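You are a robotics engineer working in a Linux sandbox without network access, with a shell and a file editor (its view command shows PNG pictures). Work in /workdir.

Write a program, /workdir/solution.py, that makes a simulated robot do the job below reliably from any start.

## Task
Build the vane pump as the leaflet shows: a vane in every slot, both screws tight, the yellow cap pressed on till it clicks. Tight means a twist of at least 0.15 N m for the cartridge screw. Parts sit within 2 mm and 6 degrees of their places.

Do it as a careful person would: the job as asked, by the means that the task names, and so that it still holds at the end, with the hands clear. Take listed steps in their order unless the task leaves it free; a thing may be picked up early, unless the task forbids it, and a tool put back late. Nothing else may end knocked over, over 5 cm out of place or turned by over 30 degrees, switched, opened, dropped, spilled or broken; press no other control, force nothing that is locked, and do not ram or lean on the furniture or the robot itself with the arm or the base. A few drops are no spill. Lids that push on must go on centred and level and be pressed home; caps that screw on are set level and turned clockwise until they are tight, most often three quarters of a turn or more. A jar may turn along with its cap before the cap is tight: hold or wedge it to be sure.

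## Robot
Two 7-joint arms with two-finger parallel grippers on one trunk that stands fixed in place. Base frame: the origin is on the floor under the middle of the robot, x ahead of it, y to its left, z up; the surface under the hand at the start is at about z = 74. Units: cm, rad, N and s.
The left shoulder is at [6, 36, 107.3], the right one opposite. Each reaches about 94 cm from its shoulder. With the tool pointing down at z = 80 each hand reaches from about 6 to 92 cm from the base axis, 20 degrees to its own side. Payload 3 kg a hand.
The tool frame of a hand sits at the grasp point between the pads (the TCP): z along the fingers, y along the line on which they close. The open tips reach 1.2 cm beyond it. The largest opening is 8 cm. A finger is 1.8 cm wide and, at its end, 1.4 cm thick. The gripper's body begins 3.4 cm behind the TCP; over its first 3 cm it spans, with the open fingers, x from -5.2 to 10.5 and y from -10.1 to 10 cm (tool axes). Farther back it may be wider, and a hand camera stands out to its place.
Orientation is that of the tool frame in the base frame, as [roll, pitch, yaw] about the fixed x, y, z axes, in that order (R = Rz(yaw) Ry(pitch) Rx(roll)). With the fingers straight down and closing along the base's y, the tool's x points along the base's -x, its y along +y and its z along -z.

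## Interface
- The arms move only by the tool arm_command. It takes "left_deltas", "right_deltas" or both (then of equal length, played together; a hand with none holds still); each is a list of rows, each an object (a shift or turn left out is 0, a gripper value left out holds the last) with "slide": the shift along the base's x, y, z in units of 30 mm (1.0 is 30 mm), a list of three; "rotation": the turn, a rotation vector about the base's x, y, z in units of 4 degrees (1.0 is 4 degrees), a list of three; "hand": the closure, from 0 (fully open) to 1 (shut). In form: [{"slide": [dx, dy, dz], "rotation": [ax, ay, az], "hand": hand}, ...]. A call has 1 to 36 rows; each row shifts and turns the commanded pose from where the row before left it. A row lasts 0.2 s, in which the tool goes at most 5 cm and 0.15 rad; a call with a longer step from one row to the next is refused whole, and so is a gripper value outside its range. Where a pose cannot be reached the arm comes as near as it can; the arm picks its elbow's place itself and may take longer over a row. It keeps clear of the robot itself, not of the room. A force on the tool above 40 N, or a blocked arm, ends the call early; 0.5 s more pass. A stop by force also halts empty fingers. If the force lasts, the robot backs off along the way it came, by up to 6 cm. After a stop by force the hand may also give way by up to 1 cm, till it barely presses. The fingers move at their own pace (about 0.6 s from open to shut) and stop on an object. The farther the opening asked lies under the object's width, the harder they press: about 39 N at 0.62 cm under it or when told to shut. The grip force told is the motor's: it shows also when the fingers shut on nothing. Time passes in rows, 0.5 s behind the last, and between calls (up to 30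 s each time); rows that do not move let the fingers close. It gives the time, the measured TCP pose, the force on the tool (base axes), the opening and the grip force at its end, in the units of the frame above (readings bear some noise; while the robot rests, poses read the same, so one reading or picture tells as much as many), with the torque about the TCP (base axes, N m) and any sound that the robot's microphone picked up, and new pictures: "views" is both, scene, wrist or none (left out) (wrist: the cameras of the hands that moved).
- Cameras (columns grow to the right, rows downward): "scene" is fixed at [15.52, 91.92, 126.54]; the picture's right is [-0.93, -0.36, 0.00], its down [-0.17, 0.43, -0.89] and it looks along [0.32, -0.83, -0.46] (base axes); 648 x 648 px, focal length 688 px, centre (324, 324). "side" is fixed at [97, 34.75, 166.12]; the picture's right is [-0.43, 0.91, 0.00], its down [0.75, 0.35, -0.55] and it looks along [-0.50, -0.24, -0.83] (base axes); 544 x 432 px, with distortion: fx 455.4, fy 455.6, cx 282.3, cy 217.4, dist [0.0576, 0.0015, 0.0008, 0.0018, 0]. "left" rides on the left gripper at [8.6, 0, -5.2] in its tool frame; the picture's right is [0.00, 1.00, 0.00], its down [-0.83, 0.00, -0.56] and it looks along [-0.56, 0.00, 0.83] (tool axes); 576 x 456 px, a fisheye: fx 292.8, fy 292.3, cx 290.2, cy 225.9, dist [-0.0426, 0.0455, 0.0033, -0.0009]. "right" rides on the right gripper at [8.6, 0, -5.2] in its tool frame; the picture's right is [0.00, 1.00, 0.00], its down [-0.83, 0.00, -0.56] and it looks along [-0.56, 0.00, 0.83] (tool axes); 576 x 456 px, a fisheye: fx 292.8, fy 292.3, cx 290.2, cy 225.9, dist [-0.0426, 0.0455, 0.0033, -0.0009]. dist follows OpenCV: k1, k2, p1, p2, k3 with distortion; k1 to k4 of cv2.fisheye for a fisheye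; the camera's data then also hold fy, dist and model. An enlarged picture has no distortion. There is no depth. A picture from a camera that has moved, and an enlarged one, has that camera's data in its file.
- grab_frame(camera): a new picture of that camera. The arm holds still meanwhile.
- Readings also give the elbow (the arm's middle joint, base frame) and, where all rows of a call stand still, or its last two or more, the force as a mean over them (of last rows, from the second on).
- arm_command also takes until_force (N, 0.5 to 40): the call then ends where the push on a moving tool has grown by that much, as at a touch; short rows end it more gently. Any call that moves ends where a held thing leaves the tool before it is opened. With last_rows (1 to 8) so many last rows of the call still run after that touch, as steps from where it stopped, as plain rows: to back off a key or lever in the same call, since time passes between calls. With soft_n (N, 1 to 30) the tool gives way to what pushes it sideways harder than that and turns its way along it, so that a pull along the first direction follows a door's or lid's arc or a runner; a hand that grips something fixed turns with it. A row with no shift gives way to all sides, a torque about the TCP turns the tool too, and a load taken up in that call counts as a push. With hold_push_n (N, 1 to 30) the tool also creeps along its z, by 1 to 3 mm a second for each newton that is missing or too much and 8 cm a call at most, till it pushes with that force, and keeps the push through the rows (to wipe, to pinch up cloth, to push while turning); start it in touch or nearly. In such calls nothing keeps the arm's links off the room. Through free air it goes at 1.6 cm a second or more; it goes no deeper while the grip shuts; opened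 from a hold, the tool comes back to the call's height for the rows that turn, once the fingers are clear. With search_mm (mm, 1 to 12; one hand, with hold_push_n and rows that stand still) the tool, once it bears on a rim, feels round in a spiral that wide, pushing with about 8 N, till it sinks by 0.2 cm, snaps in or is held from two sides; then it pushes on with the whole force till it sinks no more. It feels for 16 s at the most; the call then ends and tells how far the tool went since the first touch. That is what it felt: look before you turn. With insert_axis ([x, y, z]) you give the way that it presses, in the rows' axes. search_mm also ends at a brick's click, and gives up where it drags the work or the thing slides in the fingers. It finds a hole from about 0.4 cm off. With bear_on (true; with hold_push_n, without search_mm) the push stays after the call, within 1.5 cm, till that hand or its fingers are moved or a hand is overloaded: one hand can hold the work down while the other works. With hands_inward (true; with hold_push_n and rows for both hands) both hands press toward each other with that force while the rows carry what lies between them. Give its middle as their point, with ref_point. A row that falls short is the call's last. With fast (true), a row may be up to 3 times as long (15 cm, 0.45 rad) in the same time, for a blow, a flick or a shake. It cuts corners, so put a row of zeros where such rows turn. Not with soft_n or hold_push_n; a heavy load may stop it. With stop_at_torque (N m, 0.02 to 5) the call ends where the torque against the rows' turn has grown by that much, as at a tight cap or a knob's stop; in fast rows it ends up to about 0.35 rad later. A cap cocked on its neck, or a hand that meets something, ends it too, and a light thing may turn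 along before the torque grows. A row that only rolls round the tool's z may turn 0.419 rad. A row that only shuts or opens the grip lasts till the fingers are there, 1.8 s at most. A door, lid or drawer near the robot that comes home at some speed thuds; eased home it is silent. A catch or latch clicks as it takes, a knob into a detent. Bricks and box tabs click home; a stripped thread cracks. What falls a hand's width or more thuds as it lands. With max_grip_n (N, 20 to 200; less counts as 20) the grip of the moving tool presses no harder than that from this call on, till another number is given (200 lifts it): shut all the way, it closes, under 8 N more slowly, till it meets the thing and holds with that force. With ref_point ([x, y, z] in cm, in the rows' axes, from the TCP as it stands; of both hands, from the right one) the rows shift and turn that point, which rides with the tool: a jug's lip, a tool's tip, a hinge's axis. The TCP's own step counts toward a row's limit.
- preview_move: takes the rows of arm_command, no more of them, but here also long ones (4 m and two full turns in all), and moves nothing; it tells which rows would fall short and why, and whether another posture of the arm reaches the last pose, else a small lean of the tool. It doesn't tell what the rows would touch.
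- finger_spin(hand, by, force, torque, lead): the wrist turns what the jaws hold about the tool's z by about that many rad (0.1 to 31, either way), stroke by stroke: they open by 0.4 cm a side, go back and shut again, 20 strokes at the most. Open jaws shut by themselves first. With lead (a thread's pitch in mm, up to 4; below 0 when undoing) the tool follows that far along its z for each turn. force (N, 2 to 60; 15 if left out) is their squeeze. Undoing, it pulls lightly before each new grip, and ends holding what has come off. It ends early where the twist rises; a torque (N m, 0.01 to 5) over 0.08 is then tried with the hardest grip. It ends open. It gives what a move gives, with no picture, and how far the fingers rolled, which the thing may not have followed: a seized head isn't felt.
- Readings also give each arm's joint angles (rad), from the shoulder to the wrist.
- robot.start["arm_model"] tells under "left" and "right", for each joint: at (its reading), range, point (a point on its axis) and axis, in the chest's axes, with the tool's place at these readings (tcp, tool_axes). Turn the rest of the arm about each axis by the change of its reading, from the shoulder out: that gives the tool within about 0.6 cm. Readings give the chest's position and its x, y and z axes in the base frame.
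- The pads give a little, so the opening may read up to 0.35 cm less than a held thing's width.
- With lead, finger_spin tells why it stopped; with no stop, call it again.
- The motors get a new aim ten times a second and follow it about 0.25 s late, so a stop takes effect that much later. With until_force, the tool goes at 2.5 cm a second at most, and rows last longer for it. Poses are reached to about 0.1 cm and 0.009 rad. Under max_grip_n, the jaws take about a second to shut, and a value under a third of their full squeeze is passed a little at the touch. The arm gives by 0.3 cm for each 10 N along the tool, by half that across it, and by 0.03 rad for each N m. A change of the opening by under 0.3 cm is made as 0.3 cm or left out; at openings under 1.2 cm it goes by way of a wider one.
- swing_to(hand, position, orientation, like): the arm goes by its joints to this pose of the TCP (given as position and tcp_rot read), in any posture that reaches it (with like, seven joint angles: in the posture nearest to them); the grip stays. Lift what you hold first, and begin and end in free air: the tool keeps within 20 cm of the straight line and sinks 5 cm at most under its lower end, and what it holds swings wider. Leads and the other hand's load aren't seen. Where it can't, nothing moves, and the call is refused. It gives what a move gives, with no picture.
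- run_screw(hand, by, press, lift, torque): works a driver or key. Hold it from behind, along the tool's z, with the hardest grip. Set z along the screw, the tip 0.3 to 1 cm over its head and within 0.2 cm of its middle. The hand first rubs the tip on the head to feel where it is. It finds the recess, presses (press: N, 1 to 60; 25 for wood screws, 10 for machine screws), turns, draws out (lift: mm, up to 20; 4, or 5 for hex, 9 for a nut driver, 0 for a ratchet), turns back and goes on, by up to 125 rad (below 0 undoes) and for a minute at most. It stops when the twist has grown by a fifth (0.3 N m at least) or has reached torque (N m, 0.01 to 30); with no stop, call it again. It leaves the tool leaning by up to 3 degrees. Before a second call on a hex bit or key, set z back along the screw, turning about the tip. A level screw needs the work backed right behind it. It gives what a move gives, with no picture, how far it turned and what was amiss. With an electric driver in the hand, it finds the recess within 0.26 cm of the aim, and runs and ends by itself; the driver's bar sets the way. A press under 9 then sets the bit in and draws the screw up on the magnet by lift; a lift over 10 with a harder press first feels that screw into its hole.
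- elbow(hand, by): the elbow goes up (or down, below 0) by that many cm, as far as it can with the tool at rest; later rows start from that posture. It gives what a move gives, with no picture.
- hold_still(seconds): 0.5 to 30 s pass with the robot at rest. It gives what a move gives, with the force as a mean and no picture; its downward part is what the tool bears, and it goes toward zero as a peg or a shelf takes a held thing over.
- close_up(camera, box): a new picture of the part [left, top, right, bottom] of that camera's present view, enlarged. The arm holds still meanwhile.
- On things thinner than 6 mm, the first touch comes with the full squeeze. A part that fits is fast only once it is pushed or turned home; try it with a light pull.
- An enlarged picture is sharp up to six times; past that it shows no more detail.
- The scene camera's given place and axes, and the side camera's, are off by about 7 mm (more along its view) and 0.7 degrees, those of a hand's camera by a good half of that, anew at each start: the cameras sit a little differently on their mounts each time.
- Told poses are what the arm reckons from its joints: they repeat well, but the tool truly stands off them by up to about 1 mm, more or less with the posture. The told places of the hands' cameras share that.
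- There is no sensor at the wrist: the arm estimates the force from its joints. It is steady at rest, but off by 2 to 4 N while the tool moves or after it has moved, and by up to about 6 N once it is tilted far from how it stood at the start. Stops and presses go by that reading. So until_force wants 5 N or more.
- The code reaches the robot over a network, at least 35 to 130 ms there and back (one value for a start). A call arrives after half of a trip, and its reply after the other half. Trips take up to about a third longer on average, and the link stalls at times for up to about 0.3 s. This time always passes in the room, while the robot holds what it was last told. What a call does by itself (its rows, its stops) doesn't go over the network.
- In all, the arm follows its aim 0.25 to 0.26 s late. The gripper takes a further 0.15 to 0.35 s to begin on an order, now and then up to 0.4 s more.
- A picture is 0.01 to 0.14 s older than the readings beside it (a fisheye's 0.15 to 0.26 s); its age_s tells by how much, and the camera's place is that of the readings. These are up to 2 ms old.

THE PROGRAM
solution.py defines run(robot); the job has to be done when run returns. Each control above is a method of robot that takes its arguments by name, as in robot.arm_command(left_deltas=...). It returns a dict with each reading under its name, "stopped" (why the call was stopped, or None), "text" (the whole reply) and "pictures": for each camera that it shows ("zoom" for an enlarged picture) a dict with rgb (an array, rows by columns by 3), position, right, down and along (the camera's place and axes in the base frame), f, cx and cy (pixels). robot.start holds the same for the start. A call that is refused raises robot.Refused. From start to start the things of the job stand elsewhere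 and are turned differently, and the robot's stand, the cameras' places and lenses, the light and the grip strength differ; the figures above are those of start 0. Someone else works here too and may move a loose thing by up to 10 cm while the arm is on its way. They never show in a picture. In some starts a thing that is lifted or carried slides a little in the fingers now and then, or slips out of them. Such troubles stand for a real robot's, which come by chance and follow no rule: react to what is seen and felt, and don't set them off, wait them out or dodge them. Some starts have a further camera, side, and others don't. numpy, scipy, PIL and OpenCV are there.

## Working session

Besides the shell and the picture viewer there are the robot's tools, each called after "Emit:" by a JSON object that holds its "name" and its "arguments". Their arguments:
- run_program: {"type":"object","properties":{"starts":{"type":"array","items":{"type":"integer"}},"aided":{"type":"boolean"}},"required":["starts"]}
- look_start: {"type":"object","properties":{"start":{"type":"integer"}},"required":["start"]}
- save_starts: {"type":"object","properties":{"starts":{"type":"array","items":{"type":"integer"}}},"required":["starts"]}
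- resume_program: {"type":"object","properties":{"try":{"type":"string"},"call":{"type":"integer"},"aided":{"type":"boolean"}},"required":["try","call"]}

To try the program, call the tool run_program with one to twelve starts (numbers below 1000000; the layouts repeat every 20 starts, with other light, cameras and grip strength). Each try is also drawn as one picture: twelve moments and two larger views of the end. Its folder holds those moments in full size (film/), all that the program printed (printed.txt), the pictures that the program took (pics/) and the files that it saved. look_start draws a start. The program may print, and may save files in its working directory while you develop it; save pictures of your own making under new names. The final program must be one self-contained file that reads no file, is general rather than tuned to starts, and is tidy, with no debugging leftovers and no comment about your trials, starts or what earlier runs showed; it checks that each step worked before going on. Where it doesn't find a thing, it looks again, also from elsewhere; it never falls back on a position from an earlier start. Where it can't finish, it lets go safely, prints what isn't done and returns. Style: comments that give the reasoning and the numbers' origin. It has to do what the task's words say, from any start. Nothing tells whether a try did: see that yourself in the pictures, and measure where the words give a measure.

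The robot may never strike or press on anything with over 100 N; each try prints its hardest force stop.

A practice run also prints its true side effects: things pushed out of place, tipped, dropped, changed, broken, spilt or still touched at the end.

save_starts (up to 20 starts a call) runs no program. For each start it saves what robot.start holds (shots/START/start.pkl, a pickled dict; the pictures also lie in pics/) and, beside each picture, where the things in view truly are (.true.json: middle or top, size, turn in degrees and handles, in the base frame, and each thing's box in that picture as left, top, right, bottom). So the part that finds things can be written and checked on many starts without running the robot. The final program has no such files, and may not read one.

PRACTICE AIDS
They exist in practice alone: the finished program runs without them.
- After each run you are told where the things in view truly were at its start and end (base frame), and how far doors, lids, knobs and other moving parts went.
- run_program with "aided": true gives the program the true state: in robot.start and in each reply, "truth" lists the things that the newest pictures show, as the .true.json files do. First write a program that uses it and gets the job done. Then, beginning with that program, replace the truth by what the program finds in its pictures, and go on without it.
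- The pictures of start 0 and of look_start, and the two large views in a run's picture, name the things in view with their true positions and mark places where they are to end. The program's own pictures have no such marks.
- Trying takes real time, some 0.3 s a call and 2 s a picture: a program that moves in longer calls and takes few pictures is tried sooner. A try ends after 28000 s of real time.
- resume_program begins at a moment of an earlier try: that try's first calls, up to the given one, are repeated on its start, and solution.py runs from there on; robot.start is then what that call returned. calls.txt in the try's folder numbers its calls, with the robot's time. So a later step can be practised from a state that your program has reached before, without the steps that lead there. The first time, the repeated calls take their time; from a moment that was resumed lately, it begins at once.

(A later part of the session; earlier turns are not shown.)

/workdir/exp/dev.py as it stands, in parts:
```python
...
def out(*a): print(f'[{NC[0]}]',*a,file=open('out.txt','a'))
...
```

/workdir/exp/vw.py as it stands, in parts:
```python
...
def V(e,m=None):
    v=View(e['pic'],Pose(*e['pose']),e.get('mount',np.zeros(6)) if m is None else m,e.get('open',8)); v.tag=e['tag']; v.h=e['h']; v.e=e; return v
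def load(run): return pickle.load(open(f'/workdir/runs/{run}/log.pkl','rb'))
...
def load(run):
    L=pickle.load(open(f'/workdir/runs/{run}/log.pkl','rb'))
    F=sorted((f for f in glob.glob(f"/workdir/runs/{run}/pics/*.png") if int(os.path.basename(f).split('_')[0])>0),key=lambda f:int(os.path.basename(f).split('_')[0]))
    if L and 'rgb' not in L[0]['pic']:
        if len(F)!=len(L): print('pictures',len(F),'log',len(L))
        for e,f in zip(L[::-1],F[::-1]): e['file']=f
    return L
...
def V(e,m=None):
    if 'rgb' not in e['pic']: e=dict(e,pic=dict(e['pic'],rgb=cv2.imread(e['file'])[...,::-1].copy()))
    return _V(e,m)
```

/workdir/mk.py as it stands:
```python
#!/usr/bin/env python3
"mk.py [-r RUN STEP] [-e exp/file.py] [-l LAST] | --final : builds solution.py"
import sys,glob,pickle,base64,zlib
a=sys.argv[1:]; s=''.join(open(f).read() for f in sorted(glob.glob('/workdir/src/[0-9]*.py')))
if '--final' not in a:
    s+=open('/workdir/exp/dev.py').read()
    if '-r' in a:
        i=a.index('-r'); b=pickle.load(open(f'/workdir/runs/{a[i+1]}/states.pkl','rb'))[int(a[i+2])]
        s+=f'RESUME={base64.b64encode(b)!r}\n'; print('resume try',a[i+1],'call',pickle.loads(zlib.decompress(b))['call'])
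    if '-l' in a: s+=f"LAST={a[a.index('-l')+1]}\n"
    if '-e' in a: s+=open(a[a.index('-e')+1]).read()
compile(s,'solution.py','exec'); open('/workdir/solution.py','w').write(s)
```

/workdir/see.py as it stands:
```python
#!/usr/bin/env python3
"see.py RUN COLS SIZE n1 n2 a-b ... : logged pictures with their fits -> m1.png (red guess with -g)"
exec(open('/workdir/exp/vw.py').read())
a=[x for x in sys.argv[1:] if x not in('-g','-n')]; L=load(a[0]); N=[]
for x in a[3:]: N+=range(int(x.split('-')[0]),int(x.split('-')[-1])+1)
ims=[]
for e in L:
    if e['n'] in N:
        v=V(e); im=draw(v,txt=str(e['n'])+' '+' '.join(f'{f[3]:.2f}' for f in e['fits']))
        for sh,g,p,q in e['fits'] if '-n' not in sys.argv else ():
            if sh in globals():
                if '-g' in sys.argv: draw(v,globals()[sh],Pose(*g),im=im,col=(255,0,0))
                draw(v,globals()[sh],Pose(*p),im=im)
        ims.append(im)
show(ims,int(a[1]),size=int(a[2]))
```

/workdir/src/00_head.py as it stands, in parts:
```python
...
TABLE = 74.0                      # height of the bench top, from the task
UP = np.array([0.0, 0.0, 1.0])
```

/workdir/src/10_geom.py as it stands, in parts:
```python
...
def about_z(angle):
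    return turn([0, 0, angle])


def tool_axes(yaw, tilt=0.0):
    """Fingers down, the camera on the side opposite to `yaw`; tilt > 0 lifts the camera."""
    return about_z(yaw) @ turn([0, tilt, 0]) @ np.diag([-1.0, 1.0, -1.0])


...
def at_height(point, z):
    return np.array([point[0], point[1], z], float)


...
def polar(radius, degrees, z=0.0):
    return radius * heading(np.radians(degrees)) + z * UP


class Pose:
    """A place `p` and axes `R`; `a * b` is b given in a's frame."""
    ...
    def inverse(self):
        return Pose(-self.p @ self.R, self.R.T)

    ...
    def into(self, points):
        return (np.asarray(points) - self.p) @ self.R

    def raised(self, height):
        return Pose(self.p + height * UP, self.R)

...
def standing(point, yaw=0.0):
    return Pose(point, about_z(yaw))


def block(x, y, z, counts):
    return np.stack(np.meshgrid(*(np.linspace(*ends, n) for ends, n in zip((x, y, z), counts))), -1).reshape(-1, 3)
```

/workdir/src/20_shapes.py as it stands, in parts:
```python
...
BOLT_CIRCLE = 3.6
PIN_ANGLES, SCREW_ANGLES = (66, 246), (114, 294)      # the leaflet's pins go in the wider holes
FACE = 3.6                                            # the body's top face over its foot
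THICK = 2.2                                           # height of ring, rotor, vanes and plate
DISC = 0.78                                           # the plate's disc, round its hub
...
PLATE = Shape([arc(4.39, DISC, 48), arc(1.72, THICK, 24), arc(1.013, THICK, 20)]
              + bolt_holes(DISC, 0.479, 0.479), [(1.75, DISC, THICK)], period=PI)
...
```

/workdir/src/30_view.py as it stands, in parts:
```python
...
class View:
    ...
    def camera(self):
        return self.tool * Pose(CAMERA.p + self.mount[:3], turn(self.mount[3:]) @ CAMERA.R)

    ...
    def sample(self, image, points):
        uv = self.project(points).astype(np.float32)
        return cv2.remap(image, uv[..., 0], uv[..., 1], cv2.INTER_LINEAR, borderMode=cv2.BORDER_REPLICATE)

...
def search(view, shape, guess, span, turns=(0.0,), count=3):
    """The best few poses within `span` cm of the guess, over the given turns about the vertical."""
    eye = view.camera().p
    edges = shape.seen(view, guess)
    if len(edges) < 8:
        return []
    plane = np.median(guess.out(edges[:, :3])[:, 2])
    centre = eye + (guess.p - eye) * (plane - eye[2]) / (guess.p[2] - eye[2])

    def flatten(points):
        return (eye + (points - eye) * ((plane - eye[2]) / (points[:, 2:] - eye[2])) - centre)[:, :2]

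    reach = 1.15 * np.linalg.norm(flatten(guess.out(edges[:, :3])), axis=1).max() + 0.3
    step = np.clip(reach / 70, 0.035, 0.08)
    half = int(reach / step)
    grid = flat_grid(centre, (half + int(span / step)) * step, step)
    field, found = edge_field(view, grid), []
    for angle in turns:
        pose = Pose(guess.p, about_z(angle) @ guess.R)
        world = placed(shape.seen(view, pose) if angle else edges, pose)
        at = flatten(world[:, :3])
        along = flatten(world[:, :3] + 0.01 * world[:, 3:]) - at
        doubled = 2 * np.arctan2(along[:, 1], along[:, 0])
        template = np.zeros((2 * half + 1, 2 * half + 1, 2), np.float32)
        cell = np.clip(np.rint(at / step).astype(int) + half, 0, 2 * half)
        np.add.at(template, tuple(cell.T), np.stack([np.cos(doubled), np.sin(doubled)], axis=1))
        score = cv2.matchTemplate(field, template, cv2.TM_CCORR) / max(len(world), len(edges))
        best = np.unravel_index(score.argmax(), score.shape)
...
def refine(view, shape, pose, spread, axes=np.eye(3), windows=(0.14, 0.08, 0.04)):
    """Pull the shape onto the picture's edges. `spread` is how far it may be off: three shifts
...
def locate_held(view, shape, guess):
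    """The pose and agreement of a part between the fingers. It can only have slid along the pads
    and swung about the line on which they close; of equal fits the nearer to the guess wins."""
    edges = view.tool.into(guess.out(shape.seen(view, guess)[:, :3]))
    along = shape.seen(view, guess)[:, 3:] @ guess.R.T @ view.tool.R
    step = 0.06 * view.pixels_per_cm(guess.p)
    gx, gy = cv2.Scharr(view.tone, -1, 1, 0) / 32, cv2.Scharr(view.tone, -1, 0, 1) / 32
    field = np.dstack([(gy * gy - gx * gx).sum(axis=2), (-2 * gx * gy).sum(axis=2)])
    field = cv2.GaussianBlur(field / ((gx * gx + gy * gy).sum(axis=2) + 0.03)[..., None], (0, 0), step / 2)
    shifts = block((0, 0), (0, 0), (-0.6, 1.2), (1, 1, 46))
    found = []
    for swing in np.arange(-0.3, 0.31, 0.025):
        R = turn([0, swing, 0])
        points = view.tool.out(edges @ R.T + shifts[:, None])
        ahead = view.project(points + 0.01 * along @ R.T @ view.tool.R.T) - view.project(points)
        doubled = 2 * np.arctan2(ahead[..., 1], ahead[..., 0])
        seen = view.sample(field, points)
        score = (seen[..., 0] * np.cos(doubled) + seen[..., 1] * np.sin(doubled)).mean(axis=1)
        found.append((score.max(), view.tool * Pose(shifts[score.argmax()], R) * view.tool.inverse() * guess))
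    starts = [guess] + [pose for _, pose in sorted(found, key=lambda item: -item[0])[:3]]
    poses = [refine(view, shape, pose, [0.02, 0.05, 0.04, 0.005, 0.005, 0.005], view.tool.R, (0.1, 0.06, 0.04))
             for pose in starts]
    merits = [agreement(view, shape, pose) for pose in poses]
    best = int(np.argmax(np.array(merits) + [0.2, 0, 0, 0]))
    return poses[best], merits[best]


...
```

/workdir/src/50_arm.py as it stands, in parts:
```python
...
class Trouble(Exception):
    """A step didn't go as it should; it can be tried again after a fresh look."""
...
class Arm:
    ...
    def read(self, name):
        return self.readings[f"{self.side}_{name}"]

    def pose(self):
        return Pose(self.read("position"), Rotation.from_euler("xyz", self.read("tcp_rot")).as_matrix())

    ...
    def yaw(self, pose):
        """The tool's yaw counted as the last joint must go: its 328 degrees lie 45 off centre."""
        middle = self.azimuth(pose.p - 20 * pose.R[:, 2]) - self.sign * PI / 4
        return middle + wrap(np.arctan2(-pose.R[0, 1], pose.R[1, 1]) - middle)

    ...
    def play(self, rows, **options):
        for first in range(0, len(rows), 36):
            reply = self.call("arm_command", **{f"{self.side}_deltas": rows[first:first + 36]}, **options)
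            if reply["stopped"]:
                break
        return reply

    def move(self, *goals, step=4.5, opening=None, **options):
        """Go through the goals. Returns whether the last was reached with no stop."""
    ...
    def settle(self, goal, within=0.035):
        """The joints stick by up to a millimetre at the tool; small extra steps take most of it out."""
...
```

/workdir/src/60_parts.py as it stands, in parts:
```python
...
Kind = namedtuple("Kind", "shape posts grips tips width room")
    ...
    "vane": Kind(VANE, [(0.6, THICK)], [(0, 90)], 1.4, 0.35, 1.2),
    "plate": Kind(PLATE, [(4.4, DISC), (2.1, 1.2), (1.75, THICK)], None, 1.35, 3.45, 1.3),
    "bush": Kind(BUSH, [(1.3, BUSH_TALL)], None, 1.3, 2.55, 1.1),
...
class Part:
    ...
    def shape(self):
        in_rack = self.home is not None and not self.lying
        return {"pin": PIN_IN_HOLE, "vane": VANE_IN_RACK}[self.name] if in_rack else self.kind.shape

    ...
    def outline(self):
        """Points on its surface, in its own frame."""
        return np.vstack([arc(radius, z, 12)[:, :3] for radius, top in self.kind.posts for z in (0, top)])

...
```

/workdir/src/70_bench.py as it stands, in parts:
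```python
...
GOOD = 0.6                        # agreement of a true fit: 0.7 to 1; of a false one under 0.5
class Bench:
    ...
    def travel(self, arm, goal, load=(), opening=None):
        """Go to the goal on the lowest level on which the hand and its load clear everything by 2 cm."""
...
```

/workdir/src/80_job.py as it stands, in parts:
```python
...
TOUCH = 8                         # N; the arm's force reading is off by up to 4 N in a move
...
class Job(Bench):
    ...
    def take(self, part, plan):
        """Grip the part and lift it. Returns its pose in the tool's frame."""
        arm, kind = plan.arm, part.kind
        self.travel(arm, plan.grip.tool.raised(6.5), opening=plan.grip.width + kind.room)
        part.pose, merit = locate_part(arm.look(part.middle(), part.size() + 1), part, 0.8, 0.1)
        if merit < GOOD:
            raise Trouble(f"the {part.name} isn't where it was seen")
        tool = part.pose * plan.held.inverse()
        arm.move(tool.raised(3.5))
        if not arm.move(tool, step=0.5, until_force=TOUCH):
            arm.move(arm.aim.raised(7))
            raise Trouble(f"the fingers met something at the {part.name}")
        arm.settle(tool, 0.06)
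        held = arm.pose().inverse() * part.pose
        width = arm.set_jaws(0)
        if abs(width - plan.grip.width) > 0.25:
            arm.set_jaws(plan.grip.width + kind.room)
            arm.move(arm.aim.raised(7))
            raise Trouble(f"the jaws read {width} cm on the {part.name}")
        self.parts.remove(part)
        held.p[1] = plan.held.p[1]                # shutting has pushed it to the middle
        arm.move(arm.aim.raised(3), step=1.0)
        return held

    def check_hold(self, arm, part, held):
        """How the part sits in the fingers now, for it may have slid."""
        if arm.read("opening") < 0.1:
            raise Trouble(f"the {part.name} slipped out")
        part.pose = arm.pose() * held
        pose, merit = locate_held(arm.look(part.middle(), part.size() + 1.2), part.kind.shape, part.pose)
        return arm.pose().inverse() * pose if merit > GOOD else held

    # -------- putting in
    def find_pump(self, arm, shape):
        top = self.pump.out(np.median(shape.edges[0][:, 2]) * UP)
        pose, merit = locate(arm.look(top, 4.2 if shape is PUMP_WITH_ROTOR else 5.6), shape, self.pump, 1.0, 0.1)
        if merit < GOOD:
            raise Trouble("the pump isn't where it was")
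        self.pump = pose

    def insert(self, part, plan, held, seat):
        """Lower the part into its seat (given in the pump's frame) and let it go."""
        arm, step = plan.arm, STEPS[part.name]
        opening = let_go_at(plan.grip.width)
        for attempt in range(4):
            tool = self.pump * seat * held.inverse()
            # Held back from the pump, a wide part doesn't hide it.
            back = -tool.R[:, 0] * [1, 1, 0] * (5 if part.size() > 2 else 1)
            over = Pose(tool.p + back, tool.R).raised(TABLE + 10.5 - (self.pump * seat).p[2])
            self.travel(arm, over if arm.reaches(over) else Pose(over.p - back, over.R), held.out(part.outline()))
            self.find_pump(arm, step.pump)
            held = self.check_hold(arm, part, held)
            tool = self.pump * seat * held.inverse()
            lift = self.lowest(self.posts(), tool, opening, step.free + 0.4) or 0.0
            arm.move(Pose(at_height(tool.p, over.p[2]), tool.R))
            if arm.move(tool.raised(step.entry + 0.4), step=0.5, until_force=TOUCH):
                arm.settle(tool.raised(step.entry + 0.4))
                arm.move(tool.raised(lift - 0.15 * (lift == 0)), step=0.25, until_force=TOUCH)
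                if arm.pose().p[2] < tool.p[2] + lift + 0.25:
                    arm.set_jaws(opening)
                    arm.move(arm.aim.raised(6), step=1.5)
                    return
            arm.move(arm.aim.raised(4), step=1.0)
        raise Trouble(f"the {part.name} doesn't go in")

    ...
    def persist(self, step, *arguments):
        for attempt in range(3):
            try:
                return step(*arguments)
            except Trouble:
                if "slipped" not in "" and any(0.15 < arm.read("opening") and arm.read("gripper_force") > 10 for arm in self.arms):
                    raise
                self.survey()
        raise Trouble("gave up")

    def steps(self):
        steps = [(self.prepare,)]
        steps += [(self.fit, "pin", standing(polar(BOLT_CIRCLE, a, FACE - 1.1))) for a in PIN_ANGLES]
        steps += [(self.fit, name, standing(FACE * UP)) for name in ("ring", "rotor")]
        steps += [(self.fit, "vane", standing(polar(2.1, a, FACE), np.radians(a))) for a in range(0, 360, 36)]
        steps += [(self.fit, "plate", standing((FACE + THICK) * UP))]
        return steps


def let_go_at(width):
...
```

```bash
cd /workdir && grep -E '^\[(16[9]|1[78][0-9])\]' runs/015_start3/out.txt | cut -c1-210; grep -E '^\[(7[2-9]|8[0-8])\]' runs/015_start2/out.txt | grep -v '\]    '| cut -c1-200; ./see.py 015_start3 3 480 172-180 -g; cp m1.png m2.png; ./see.py 015_start7 3 480 87 97 108 -g
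```

```text
[169] === step 5 fit vane sim 250.8 real 368
[169]  plan vane left pick yaw -1.57 tilt 0.00 put yaw -0.35 tilt 0.00
[170]    l arm_ n13  t=254.6 p=[41.94 17.22 83.58] e=[-0.04  0.08 -0.02] r=[-5  5  0] F=[0.3, -0.2, -2.3] Tz=0.14 o=1.59 g=0.1
[172]  locate#172 VANE_IN_RACK [42.04 17.68 74.5 ] y90.6 l0.0 d=[0.06 0.54 0.  ] q=0.84
[173]    l arm_ n1  t=256.5 p=[42.06 17.71 80.64] e=[0.02 0.03 0.04] r=[-3  5 -6] F=[1.0, 0.8, -1.3] Tz=0.21 o=1.59 g=0.1
[174]    l arm_ n7 {'until_force': 8} t=258.4 p=[42.08 17.71 77.14] e=[0.04 0.03 0.04] r=[-3  5 -4] F=[0.4, 0.5, 1.2] Tz=0.29 o=1.59 g=0.0
[175]    l arm_ n1  t=259.4 p=[42.08 17.72 77.14] e=[0.04 0.04 0.04] r=[-3  5 -4] F=[0.5, 0.5, 1.3] Tz=0.3 o=0.32 g=24.9
[176]    l arm_ n3  t=260.6 p=[42.07 17.75 80.09] e=[ 0.03  0.07 -0.01] r=[-3  5 -4] F=[1.4, 0.2, -0.8] Tz=0.06 o=0.32 g=25.0
[177]    l arm_ n11  t=263.3 p=[37.16  1.95 87.12] e=[-0.01  0.   -0.02] r=[-6  2 -3] F=[-1.5, 0.2, -0.4] Tz=0.04 o=0.32 g=24.7
[179]  locate#179 PUMP_WITH_ROTOR [38.26  1.57 74.  ] y159.8 l0.0 d=[0.04 0.02 0.  ] q=0.84
[180]  held#180 VANE d=[ 0.12 -0.03 -0.08] r=[ 0.03  0.22 -0.15] q=0.92 TRUE vane d=[-0.01 -0.04  0.  ] yaw -21.0 vs 159 tilt 1
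[181]    l arm_ n1  t=265.4 p=[36.45  2.39 87.14] e=[ 0.07  0.09 -0.  ] r=[-4  6 -4] F=[-0.4, 0.4, 0.2] Tz=0.08 o=0.32 g=24.8
[182]    l arm_ n9 {'until_force': 8} t=267.7 p=[36.4   2.31 82.72] e=[ 0.02  0.01 -0.04] r=[-4  6 -4] F=[1.7, 1.4, -0.7] Tz=0.25 o=0.32 g=25.0
[183]    l arm_ n1  t=268.5 p=[36.4   2.31 82.74] e=[ 0.02  0.01 -0.02] r=[ 0 -8  5] F=[1.7, 1.5, -1.1] Tz=0.23 o=0.32 g=24.9
[184]    l arm_ n1  t=269.2 p=[36.4   2.31 82.82] e=[0.02 0.01 0.06] r=[3 1 5] F=[2.1, 2.2, -1.5] Tz=0.18 o=0.32 g=24.5
[185]    l arm_ n7 {'until_force': 8} t=270.4 p=[36.43  2.35 82.45] e=[0.05 0.05 1.29] r=[3 1 5] F=[0.8, 1.7, -0.1] Tz=0.24 o=0.32 g=24.6 STOP stopped in row 3 (left hand): the force on the tool changed by as m
[186]    l arm_ n4  t=271.8 p=[36.36  2.32 86.43] e=[-0.07 -0.03 -0.02] r=[-2  1 -7] F=[1.0, -0.4, -0.9] Tz=-0.08 o=0.32 g=25.7
[187]    l arm_ n3  t=272.9 p=[37.23  1.95 87.05] e=[-0.09  0.01 -0.01] r=[ 0  0 -3] F=[1.0, -0.1, 0.1] Tz=-0.01 o=0.32 g=24.5
[189]  locate#189 PUMP_WITH_ROTOR [38.23  1.58 74.  ] y159.8 l0.0 d=[-0.03  0.01  0.  ] q=0.86
[72]  locate#72 BODY [56.19  1.37 73.57] y-144.9 l0.4 d=[ 0.05 -0.55 -0.43] q=0.81
[72]  mount [ 0.02 -0.1  -0.39] [ 3. -6. 10.] [56.2  1.6 74. ] y-145.4 l0.0 0.034
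[72]  stock body(54.9,2.5)0.96 rack(37.1,-25.1)0.98 rack(38.1,25.3)0.98 rack(46.9,25.3)0.98 key(48.0,-33.9)0.94 plate(47.3,-18.2)0.99 ring(32.7,-0.7)0.85 rotor(52.0,39.7)1.00 cap(39.2,9.7)1.00 bush(60
[72]  leaflet [73.5  6.5 74. ] y-2.0 l0.0
[76]  locate#76 PIN_IN_HOLE [ 36.91 -31.    74.6 ] y89.9 l0.0 d=[-0.15  0.69  0.  ] q=0.27
[76]  locate#76 PIN_IN_HOLE [ 36.77 -27.08  74.6 ] y89.9 l0.0 d=[-0.3   0.21  0.  ] q=0.42
[76]  locate#76 PIN_IN_HOLE [ 36.98 -22.81  74.6 ] y89.9 l0.0 d=[-0.09  0.08  0.  ] q=0.69
[76]  locate#76 PIN_IN_HOLE [ 36.97 -18.4   74.6 ] y89.9 l0.0 d=[-0.11  0.09  0.  ] q=0.73
[76] === step 1 fit pin sim 121.2 real 198
[76]  plan pin left pick yaw -1.05 tilt 0.00 put yaw -0.62 tilt 0.00
[80]  locate#80 PIN_IN_HOLE [ 36.89 -18.26  74.6 ] y87.0 l0.0 d=[-0.08  0.14  0.  ] q=0.89
[88]  locate#88 BODY [56.1   1.71 74.  ] y-145.4 l0.0 d=[-0.1  0.1  0. ] q=0.48
[88] TROUBLE the pump isn't where it was
[88] CRASH Traceback (most recent call last):
```

View /workdir/m2.png

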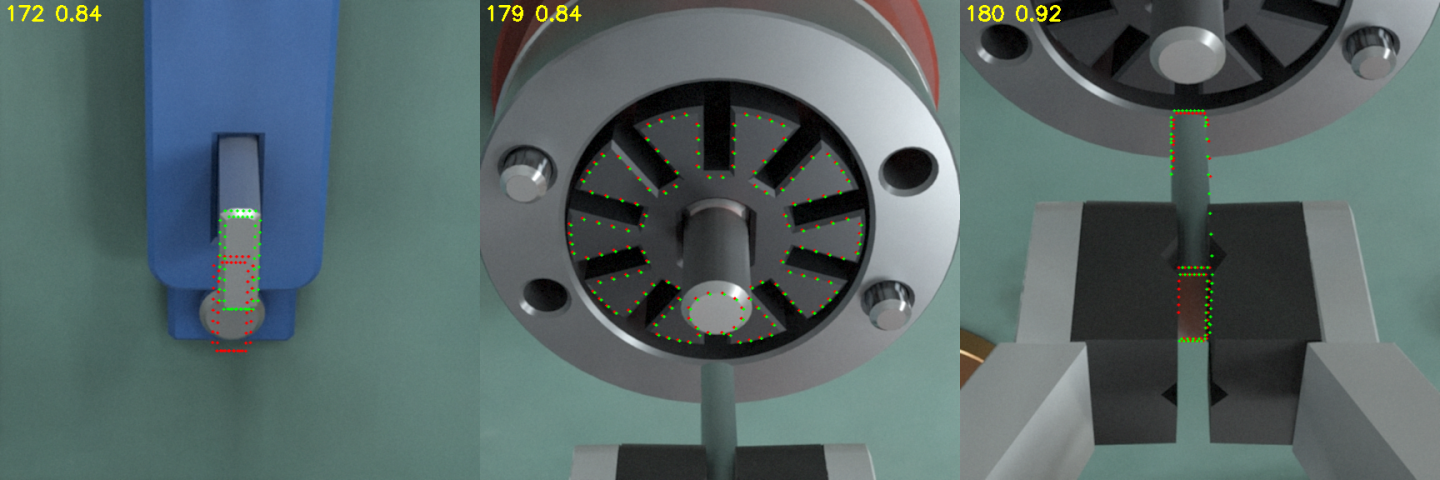

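View /workdir/m1.png

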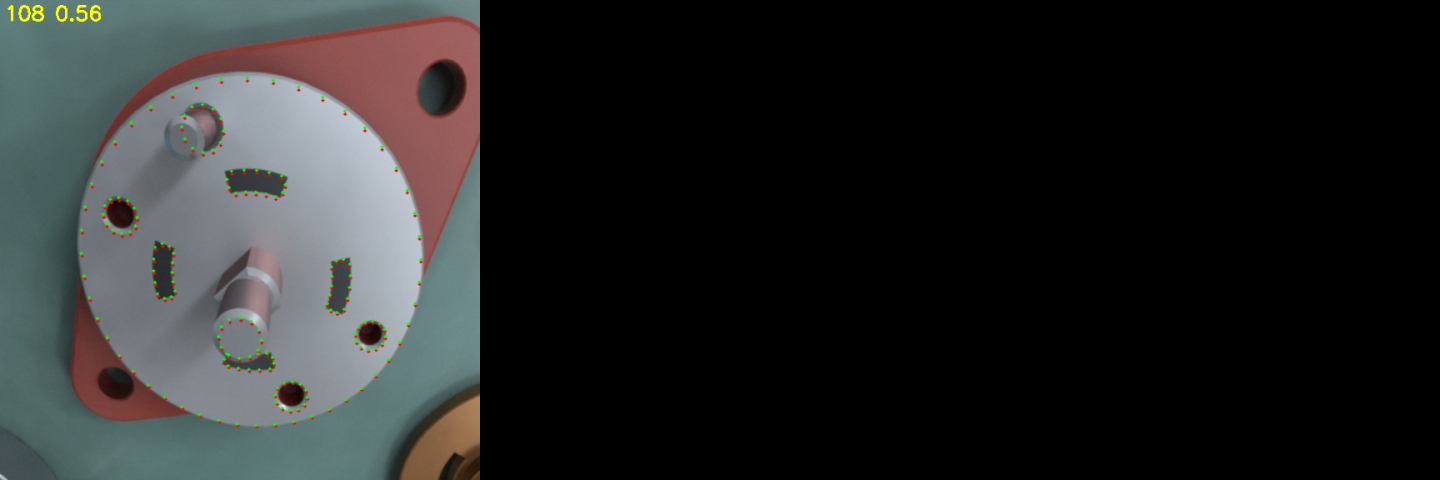

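```bash
cd /workdir && python3 - <<'E'
p='src/80_job.py'; s=open(p).read()
s=s.replace('''shape, self.pump, 1.0, 0.1)
        if merit < GOOD:
            raise Trouble("the pump isn't where it was")
        self.pump = pose
''','''shape, self.pump, 1.0, 0.1, 0.15)
        if merit < GOOD:
            raise Trouble("the pump isn't where it was")
        self.pump = standing(pose.out(top - self.pump.p) - (top - self.pump.p), pose.yaw)
        self.pump.p[2] = TABLE
''')
s=s.replace('''        return arm.pose().inverse() * pose if merit > GOOD else held
''','''        return held
''')
s=s.replace('''                arm.settle(tool.raised(step.entry + 0.4))
                arm.move(tool.raised(lift - 0.15 * (lift == 0)), step=0.25, until_force=TOUCH)
''','''                arm.settle(tool.raised(step.entry + 0.4))
                arm.move(tool.raised(lift - 0.15 * (lift == 0)), step=0.25, until_force=TOUCH)
                if arm.pose().p[2] > tool.p[2] + lift + 0.25:
                    arm.play([{}] * 3, hold_push_n=10, search_mm=3)
                    arm.aim = arm.pose()
''')
open(p,'w').write(s)
E
./mk.py -r 015_start3 5
```

```text
resume try 015_start3 call 169
```

Emit:
{"name": "resume_program", "arguments": {"try": "015_start3", "call": 169, "aided": true}}

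```text
start 3: the program ran to its end; ended at 704 s after 333 calls; force stops 0; side effects: none; picture: runs/016_start3/film.png
truly, at the start (base frame, cm): vane pump body middle [38.1, 1.6, 77.9], turned -20.0 degrees; locating pin middle [32.0, -18.4, 76.5], turned -90.0 degrees; locating pin middle [32.0, -22.8, 76.5], turned -90.0 degrees; cam ring middle [58.5, -33.7, 75.1], turned -153.0 degrees; slotted rotor middle [54.0, 15.0, 75.1], turned -4.0 degrees; vane middle [33.0, 17.6, 75.6], turned -90.0 degrees; vane middle [33.0, 21.8, 75.6], turned -90.0 degrees; vane middle [33.0, 26.0, 75.6], turned -90.0 degrees; vane middle [33.0, 30.2, 75.6], turned -90.0 degrees; vane middle [33.0, 34.4, 75.6], turned -90.0 degrees; vane middle [42.0, 17.6, 75.6], turned -90.0 degrees; vane middle [42.0, 21.8, 75.6], turned -90.0 degrees; vane middle [42.0, 26.0, 75.6], turned -90.0 degrees; vane middle [42.0, 30.2, 75.6], turned -90.0 degrees; vane middle [42.0, 34.4, 75.6], turned -90.0 degrees; pressure plate middle [56.1, -15.6, 75.1], turned -110.0 degrees
truly, at the end (base frame, cm): vane pump body middle [38.2, 1.6, 77.9], turned -20.0 degrees; locating pin middle [35.7, -1.0, 78.4], turned -122.0 degrees; locating pin middle [40.7, 4.2, 78.5], turned -36.0 degrees; cam ring middle [38.2, 1.6, 78.7], turned -21.0 degrees; slotted rotor middle [38.2, 1.6, 78.7], turned -21.0 degrees; vane middle [36.1, 1.0, 78.7], turned -165.0 degrees; vane middle [38.1, -0.5, 78.7], turned -93.0 degrees; vane middle [39.4, -0.2, 78.7], turned -57.0 degrees; vane middle [40.2, 2.1, 78.7], turned -165.0 degrees; vane middle [38.3, 3.6, 78.7], turned -93.0 degrees; vane middle [36.2, 2.3, 78.7], turned -21.0 degrees; vane middle [36.9, -0.1, 78.7], turned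 -128.0 degrees; vane middle [40.2, 0.8, 78.7], turned -21.0 degrees; vane middle [39.5, 3.2, 78.7], turned -129.0 degrees; vane middle [37.1, 3.3, 78.7], turned -57.0 degrees; pressure plate middle [56.1, -15.7, 75.1], turned -110.0 degrees
FAILED 99, in run
    job.persist(*st) if hasattr(job,'persist') else st[0](*st[1:])
    ~~~~~~~~~~~^^^^^
  File "solution.py", line 1201, in persist
    raise Trouble("gave up")
<run_path>.Trouble: gave up
```

```bash
cd /workdir; ls runs | tail -1; grep -E 'search|STOP|===|TROU|Error|held' runs/016*/out.txt | cut -c1-420 | sed 's/stopped in row . (left hand): the force on the tool changed by as much as was asked.*//'
```

```text
016_start3
[169] === step 5 fit vane sim 250.8 real 268
[180]  held#180 VANE d=[ 0.   -0.02  0.01] r=[ 0.09  0.08 -0.1 ] q=0.89 TRUE vane d=[ 0.05 -0.02 -0.05] yaw -20.0 vs 160 tilt 1
[189] === step 6 fit vane sim 275.2 real 309
[202]  held#202 VANE d=[ 0.08  0.01 -0.04] r=[ 0.27 -0.17  0.19] q=0.92 TRUE vane d=[-0.05  0.04 -0.05] yaw -164.0 vs 16 tilt 0
[210] === step 7 fit vane sim 305.7 real 358
[223]  held#223 VANE d=[ 0.   -0.02  0.  ] r=[ 0.84 -0.05  0.01] q=0.87 TRUE vane d=[0.03 0.   0.02] yaw -128.0 vs 52 tilt 0
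[231] === step 8 fit vane sim 329.5 real 399
[242]  held#242 VANE d=[-0.    0.03 -0.04] r=[-0.42 -0.16  0.11] q=0.97 TRUE vane d=[ 0.04 -0.04  0.01] yaw -92.0 vs 88 tilt 0
[249] === step 9 fit vane sim 349.7 real 431
[260]  held#260 VANE d=[ 0.01 -0.01 -0.04] r=[ 0.52 -0.01  0.07] q=0.91 TRUE vane d=[-0.04  0.05 -0.06] yaw -56.0 vs 124 tilt 1
[267] === step 10 fit vane sim 370.8 real 470
[280]  held#280 VANE d=[ 0.   -0.04  0.01] r=[ 0.84 -0.02 -0.2 ] q=0.95 TRUE vane d=[-0.04 -0.04 -0.04] yaw -20.0 vs 160 tilt 0
[290] === step 11 fit vane sim 403.1 real 520
[303]  held#303 VANE d=[ 0.    0.03 -0.03] r=[-0.2  -0.26  0.6 ] q=0.95 TRUE vane d=[ 0.03  0.03 -0.03] yaw -163.0 vs 17 tilt 0
[313] === step 12 fit vane sim 434.5 real 571
[325]  held#325 VANE d=[-0.02 -0.02  0.07] r=[-0.29 -0.07  0.12] q=0.91 TRUE vane d=[-0.08 -0.07 -0.09] yaw -127.0 vs 53 tilt 0
[331]    l arm_ n7 {'until_force': 8} t=460.1 p=[39.71  3.38 82.36] e=[-0.05 -0.11  1.21] r=[ 3 -5  4] F=[-0.4, -1.8, -1.8] Tz=0.23 o=0.32 g=24.8 STOP 
[332]    l arm_ n3 {'hold_push_n': 10, 'search_mm': 3} t=467.2 p=[39.6   3.23 81.04] e=[-0.11 -0.15 -1.32] r=[7 0 9] F=[0.8, 0.8, -1.9] Tz=0.1 o=0.32 g=24.3 STOP stopped in row 3 (left hand): it sank and bears again, or is held from two sides; the commanded pose is now the measured one >>['the left tool went since the first touch: [-0.09, -0.21, 0.0]']
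[336] === step 13 fit vane sim 471.1 real 652
[349]  held#349 VANE d=[ 0.01 -0.02 -0.02] r=[ 1.21 -0.19  0.07] q=0.84 TRUE vane d=[ 0.06 -0.   -0.  ] yaw -93.0 vs 87 tilt 1
[356] === step 14 fit vane sim 501.6 real 694
[370]  held#370 VANE d=[ 0.06  0.01 -0.01] r=[-0.66  0.1  -0.12] q=0.93 TRUE vane d=[ 0.02 -0.05 -0.04] yaw -57.0 vs 123 tilt 1
[376]    l arm_ n7 {'until_force': 8} t=529.5 p=[37.11  3.35 82.3 ] e=[0.02 0.02 1.16] r=[-3 -4  0] F=[0.8, -0.5, 0.6] Tz=0.18 o=0.32 g=25.1 STOP 
[377]    l arm_ n3 {'hold_push_n': 10, 'search_mm': 3} t=532.1 p=[37.15  3.35 81.02] e=[ 0.04  0.   -1.28] r=[ 7 10 -1] F=[0.9, -0.3, 0.6] Tz=0.12 o=0.32 g=25.4 STOP stopped in row 3 (left hand): it sank and bears again, or is held from two sides; the commanded pose is now the measured one >>['the left tool went since the first touch: [0.05, 0.01, -1.25]']
[381] === step 15 fit plate sim 536.0 real 751
[394] TROUBLE the jaws read 4.18 cm on the plate
[434] TROUBLE the jaws read 4.18 cm on the plate
[474] TROUBLE the jaws read 4.18 cm on the plate
[502] TROUBLE gave up
```

```bash
cd /workdir && grep -E '^\[(38[0-9]|39[0-4])\]' runs/016_start3/out.txt | cut -c1-210; ./see.py 016_start3 2 640 381-390 -n
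```

```text
[381] === step 15 fit plate sim 536.0 real 751
[382]    l arm_ n19  t=541.2 p=[ 24.09  55.96 111.  ] e=[ 0.09 -0.04  0.  ] r=[ 3  2 -3] F=[1.3, -1.5, -2.0] Tz=0.03 o=1.22 g=0.2
[383]    r arm_ n16  t=544.9 p=[ 61.33 -13.64  84.47] e=[-0.05 -0.09 -0.12] r=[-6  2 -3] F=[-0.2, 1.0, 0.2] Tz=0.09 o=1.22 g=0.0
[385]  locate#385 PLATE [ 56.11 -15.63  74.  ] y69.7 l0.0 d=[-0.    0.06  0.  ] q=0.88
[385]  plan plate right pick yaw -0.35 tilt 0.00 put yaw 1.21 tilt 0.00
[386]    r arm_ n8  t=548.8 p=[ 56.14 -15.78  82.94] e=[ 0.03 -0.15 -0.11] r=[-4  3 -5] F=[0.4, -0.1, -1.3] Tz=-0.14 o=4.73 g=0.1
[388]  locate#388 PLATE [ 56.09 -15.63  74.  ] y69.8 l0.0 d=[-0.02 -0.01  0.  ] q=0.85
[389]    r arm_ n1  t=550.9 p=[ 56.1  -15.79  79.96] e=[ 0.01 -0.16 -0.09] r=[-5  5 -4] F=[1.1, 0.4, -1.4] Tz=-0.24 o=4.73 g=0.0
[390]    r arm_ n7 {'until_force': 8} t=552.8 p=[ 56.13 -15.8   76.44] e=[ 0.04 -0.17 -0.11] r=[-5  5 -6] F=[1.6, 0.3, -0.8] Tz=-0.05 o=4.73 g=0.1
[391]    r arm_ n1  t=553.6 p=[ 56.06 -15.65  76.55] e=[-0.03 -0.02  0.  ] r=[2 1 4] F=[1.6, -0.1, -1.2] Tz=-0.11 o=4.73 g=0.0
[392]    r arm_ n1  t=555.2 p=[ 56.06 -15.66  76.54] e=[-0.03 -0.03 -0.01] r=[4 1 4] F=[1.9, -0.1, -1.5] Tz=-0.05 o=4.18 g=25.4
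[393]    r arm_ n1  t=556.4 p=[ 56.06 -15.66  76.54] e=[-0.03 -0.03 -0.01] r=[2 1 4] F=[1.6, -0.2, -1.5] Tz=-0.09 o=4.76 g=0.0
[394]    r arm_ n2  t=557.3 p=[ 56.07 -15.73  83.53] e=[-0.02 -0.1  -0.02] r=[2 1 3] F=[0.7, 0.4, -2.9] Tz=-0.16 o=4.76 g=0.1
[394] TROUBLE the jaws read 4.18 cm on the plate
pictures 71 log 70
```

View /workdir/m1.png

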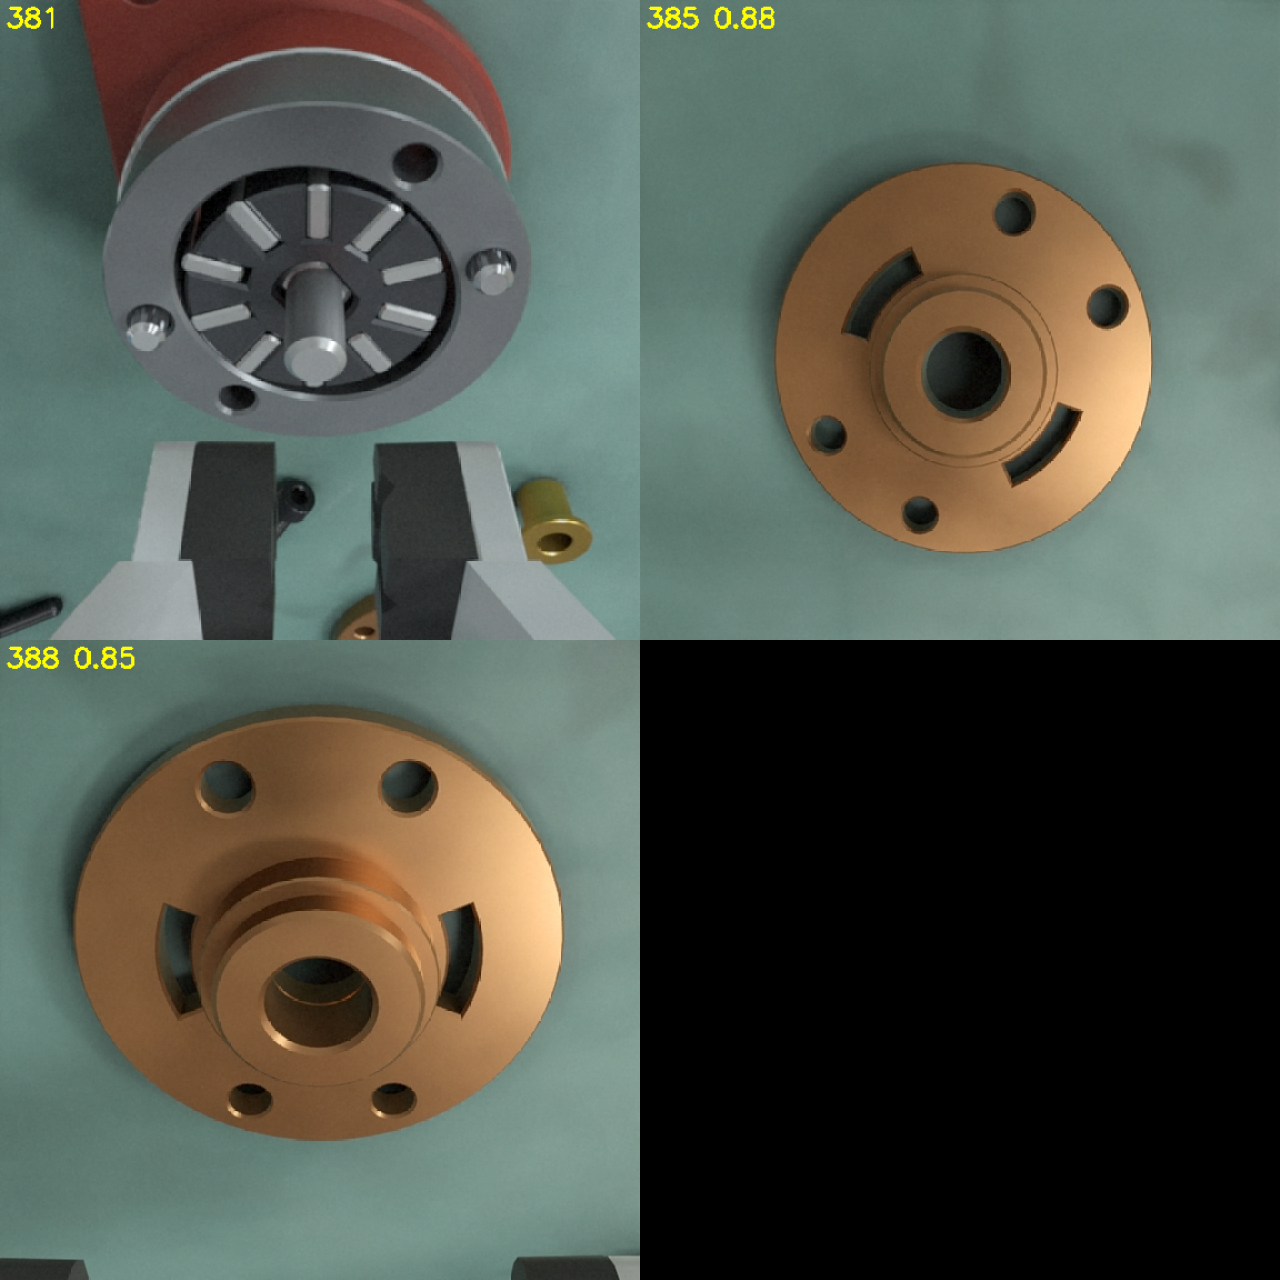

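```bash
cd /workdir && cat > exp/t6.py <<'E'
exec(open('/workdir/exp/vw.py').read())
L=[e for e in load('016_start3') if e['fits'] and e['fits'][0][0]=='PLATE']
vs=[(V(e),refine(V(e),PLATE,Pose(*e['fits'][0][2]),[.3,.3,.2,.01,.01,.1])) for e in L[:2]]
# edge strength of circles over (r,z)
R=np.arange(1.6,2.3,.01); Z=np.arange(.6,2.4,.02); ims=[]
tot=0
for v,p in vs:
    print(p.p)
    g=np.hypot(cv2.Scharr(v.tone,-1,1,0),cv2.Scharr(v.tone,-1,0,1)).sum(2)/32
    eye=p.into(v.camera().p); a0=np.arctan2(eye[1],eye[0]); a=a0+np.linspace(-1.5,1.5,60)
    S=np.zeros((len(Z),len(R)))
    for i,z in enumerate(Z):
        P=np.stack([R[:,None]*np.cos(a),R[:,None]*np.sin(a),z+0*R[:,None]*a],-1)
        S[i]=np.minimum(v.sample(g,p.out(P)),1).mean(1)
    tot=tot+S
pk=np.argwhere((tot==cv2.dilate(tot,np.ones((7,7))))&(tot>.9))
for i,j in pk: print(round(R[j],2),round(Z[i],2),round(tot[i,j],2))
E
python3 exp/t6.py; ls exp dev; ls runs/002_start0/pics | head -20
```

```text
pictures 71 log 70
[ 56.112 -15.627  73.892]
[ 56.104 -15.639  73.972]
1.9 0.76 1.01
2.13 0.88 1.44
1.81 0.92 1.49
1.89 1.02 1.17
2.29 1.2 1.05
2.08 1.44 1.63
1.77 1.48 1.73
1.83 1.66 1.34
2.19 1.84 1.15
1.74 1.9 1.79
2.02 2.04 1.35
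1.81 2.1 1.55
1.71 2.2 1.71
2.15 2.28 0.95
1.79 2.38 1.16
1.99 2.38 1.3
dev:
a1.py
a2.py
a3.py
a4.py
a5.py
a6.py
a7.py
a8.py
a9.py
base.py
base2.py
base3.py
e1.py
e2.py
e3.py
e4.py
e5.py
fit.py
geo1.pkl
geo2.pkl

exp:
arm0.py
dev.py
ml0.npy
o1.py
o2.py
s1.py
s2.py
t1.py
t2.py
t3.py
t4.py
t5.py
t6.py
vw.py
000_left.json
000_left.png
000_right.json
000_right.png
000_scene.json
000_scene.png
000_side.json
000_side.png
001_zoom.json
001_zoom.png
002_zoom.json
002_zoom.png
003_zoom.json
003_zoom.png
004_zoom.json
004_zoom.png
005_zoom.json
005_zoom.png
006_zoom.json
006_zoom.png
```

```bash
cd /workdir && sed -n '168,171p;380,383p' runs/016_start3/calls.txt; python3 - <<'E'
p='src/60_parts.py'; s=open(p).read()
s=s.replace('''"plate": Kind(PLATE, [(4.4, DISC), (2.1, 1.2), (1.75, THICK)], None, 1.35, 3.45, 1.3),''','''"plate": Kind(PLATE, [(4.4, DISC), (2.12, 1.45), (1.8, THICK)], None, 0.95, 4.18, 1.3),''')
open(p,'w').write(s)
p='src/30_view.py'; s=open(p).read()
s=s.replace('''    centre = eye + (guess.p - eye) * (plane - eye[2]) / (guess.p[2] - eye[2])
''','''    pivot = guess.out(np.mean([edge[:, 2].mean() for edge in shape.edges]) * UP)
    centre = eye + (pivot - eye) * (plane - eye[2]) / (pivot[2] - eye[2])
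''')
s=s.replace('''        pose = Pose(guess.p, about_z(angle) @ guess.R)
''','''        pose = Pose(pivot + about_z(angle) @ (guess.p - pivot), about_z(angle) @ guess.R)
''')
s=s.replace("shifts = block((0, 0), (0, 0), (-0.6, 1.2), (1, 1, 46))","shifts = block((-0.3, 0.3), (0, 0), (-0.6, 1.2), (7, 1, 37))")
open(p,'w').write(s)
p='src/80_job.py'; s=open(p).read()
s=s.replace('''            over = Pose(tool.p + back, tool.R).raised(TABLE + 10.5 - (self.pump * seat).p[2])
''','''            over = Pose(tool.p + back, tool_axes(arm.yaw(tool))).raised(TABLE + 10.5 - (self.pump * seat).p[2])
''')
s=s.replace('''            arm.move(Pose(at_height(tool.p, over.p[2]), tool.R))
''','''            self.travel(arm, Pose(at_height(tool.p, over.p[2]), tool.R), held.out(part.outline()))
''')
s=s.replace("hold_push_n=10, search_mm=3)","hold_push_n=10, search_mm=3, insert_axis=[0, 0, -1])")
s=s.replace('''(FACE + THICK) * UP))]
''','''(FACE + THICK) * UP))]
        steps += [(self.fit, "bush", standing((FACE + 2 * THICK - 1.75) * UP))]
        steps += [(self.fit, "screw", standing(polar(BOLT_CIRCLE, a, FACE))) for a in SCREW_ANGLES]
''')
s=s.replace("for attempt in range(3):\n            try","for attempt in range(2):\n            try")
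open(p,'w').write(s)
E
./mk.py -r 016_start3 15
```

```text
168 250.8 s hold_still
169 250.8 s close_up
170 254.6 s arm_command
171 255.6 s hold_still
380 536.0 s hold_still
381 536.0 s close_up
382 541.2 s arm_command
383 544.9 s arm_command
resume try 016_start3 call 381
```

Emit:
{"name": "resume_program", "arguments": {"try": "016_start3", "call": 381}}

```text
start 3: the program ran to its end; ended at 599 s after 52 calls; force stops 0; side effects: none; picture: runs/017_start3/film.png
truly, at the start (base frame, cm): vane pump body middle [38.1, 1.6, 77.9], turned -20.0 degrees; locating pin middle [32.0, -18.4, 76.5], turned -90.0 degrees; locating pin middle [32.0, -22.8, 76.5], turned -90.0 degrees; cam ring middle [58.5, -33.7, 75.1], turned -153.0 degrees; slotted rotor middle [54.0, 15.0, 75.1], turned -4.0 degrees; vane middle [33.0, 17.6, 75.6], turned -90.0 degrees; vane middle [33.0, 21.8, 75.6], turned -90.0 degrees; vane middle [33.0, 26.0, 75.6], turned -90.0 degrees; vane middle [33.0, 30.2, 75.6], turned -90.0 degrees; vane middle [33.0, 34.4, 75.6], turned -90.0 degrees; vane middle [42.0, 17.6, 75.6], turned -90.0 degrees; vane middle [42.0, 21.8, 75.6], turned -90.0 degrees; vane middle [42.0, 26.0, 75.6], turned -90.0 degrees; vane middle [42.0, 30.2, 75.6], turned -90.0 degrees; vane middle [42.0, 34.4, 75.6], turned -90.0 degrees; pressure plate middle [56.1, -15.6, 75.1], turned -110.0 degrees
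truly, at the end (base frame, cm): vane pump body middle [38.2, 1.6, 77.9], turned -20.0 degrees; locating pin middle [35.7, -1.0, 78.5], turned -122.0 degrees; locating pin middle [40.7, 4.2, 78.4], turned -36.0 degrees; cam ring middle [38.2, 1.6, 78.7], turned -21.0 degrees; slotted rotor middle [38.2, 1.6, 78.7], turned -21.0 degrees; vane middle [36.1, 1.0, 78.7], turned -165.0 degrees; vane middle [38.1, -0.5, 78.7], turned -93.0 degrees; vane middle [39.4, -0.2, 78.7], turned -57.0 degrees; vane middle [40.2, 2.1, 78.7], turned -165.0 degrees; vane middle [38.3, 3.6, 78.7], turned -93.0 degrees; vane middle [36.2, 2.3, 78.7], turned -21.0 degrees; vane middle [36.9, -0.1, 78.7], turned -128.0 degrees; vane middle [40.2, 0.8, 78.7], turned -21.0 degrees; vane middle [39.5, 3.2, 78.7], turned -129.0 degrees; vane middle [37.1, 3.3, 78.7], turned -57.0 degrees; pressure plate middle [38.2, 1.6, 80.9], turned -21.0 degrees
FAILED *arguments)
  File "solution.py", line 1168, in fit
    turned = self.pump.inverse() * plan.goal
                                   ^^^^^^^^^
AttributeError: 'NoneType' object has no attribute 'goal'
```

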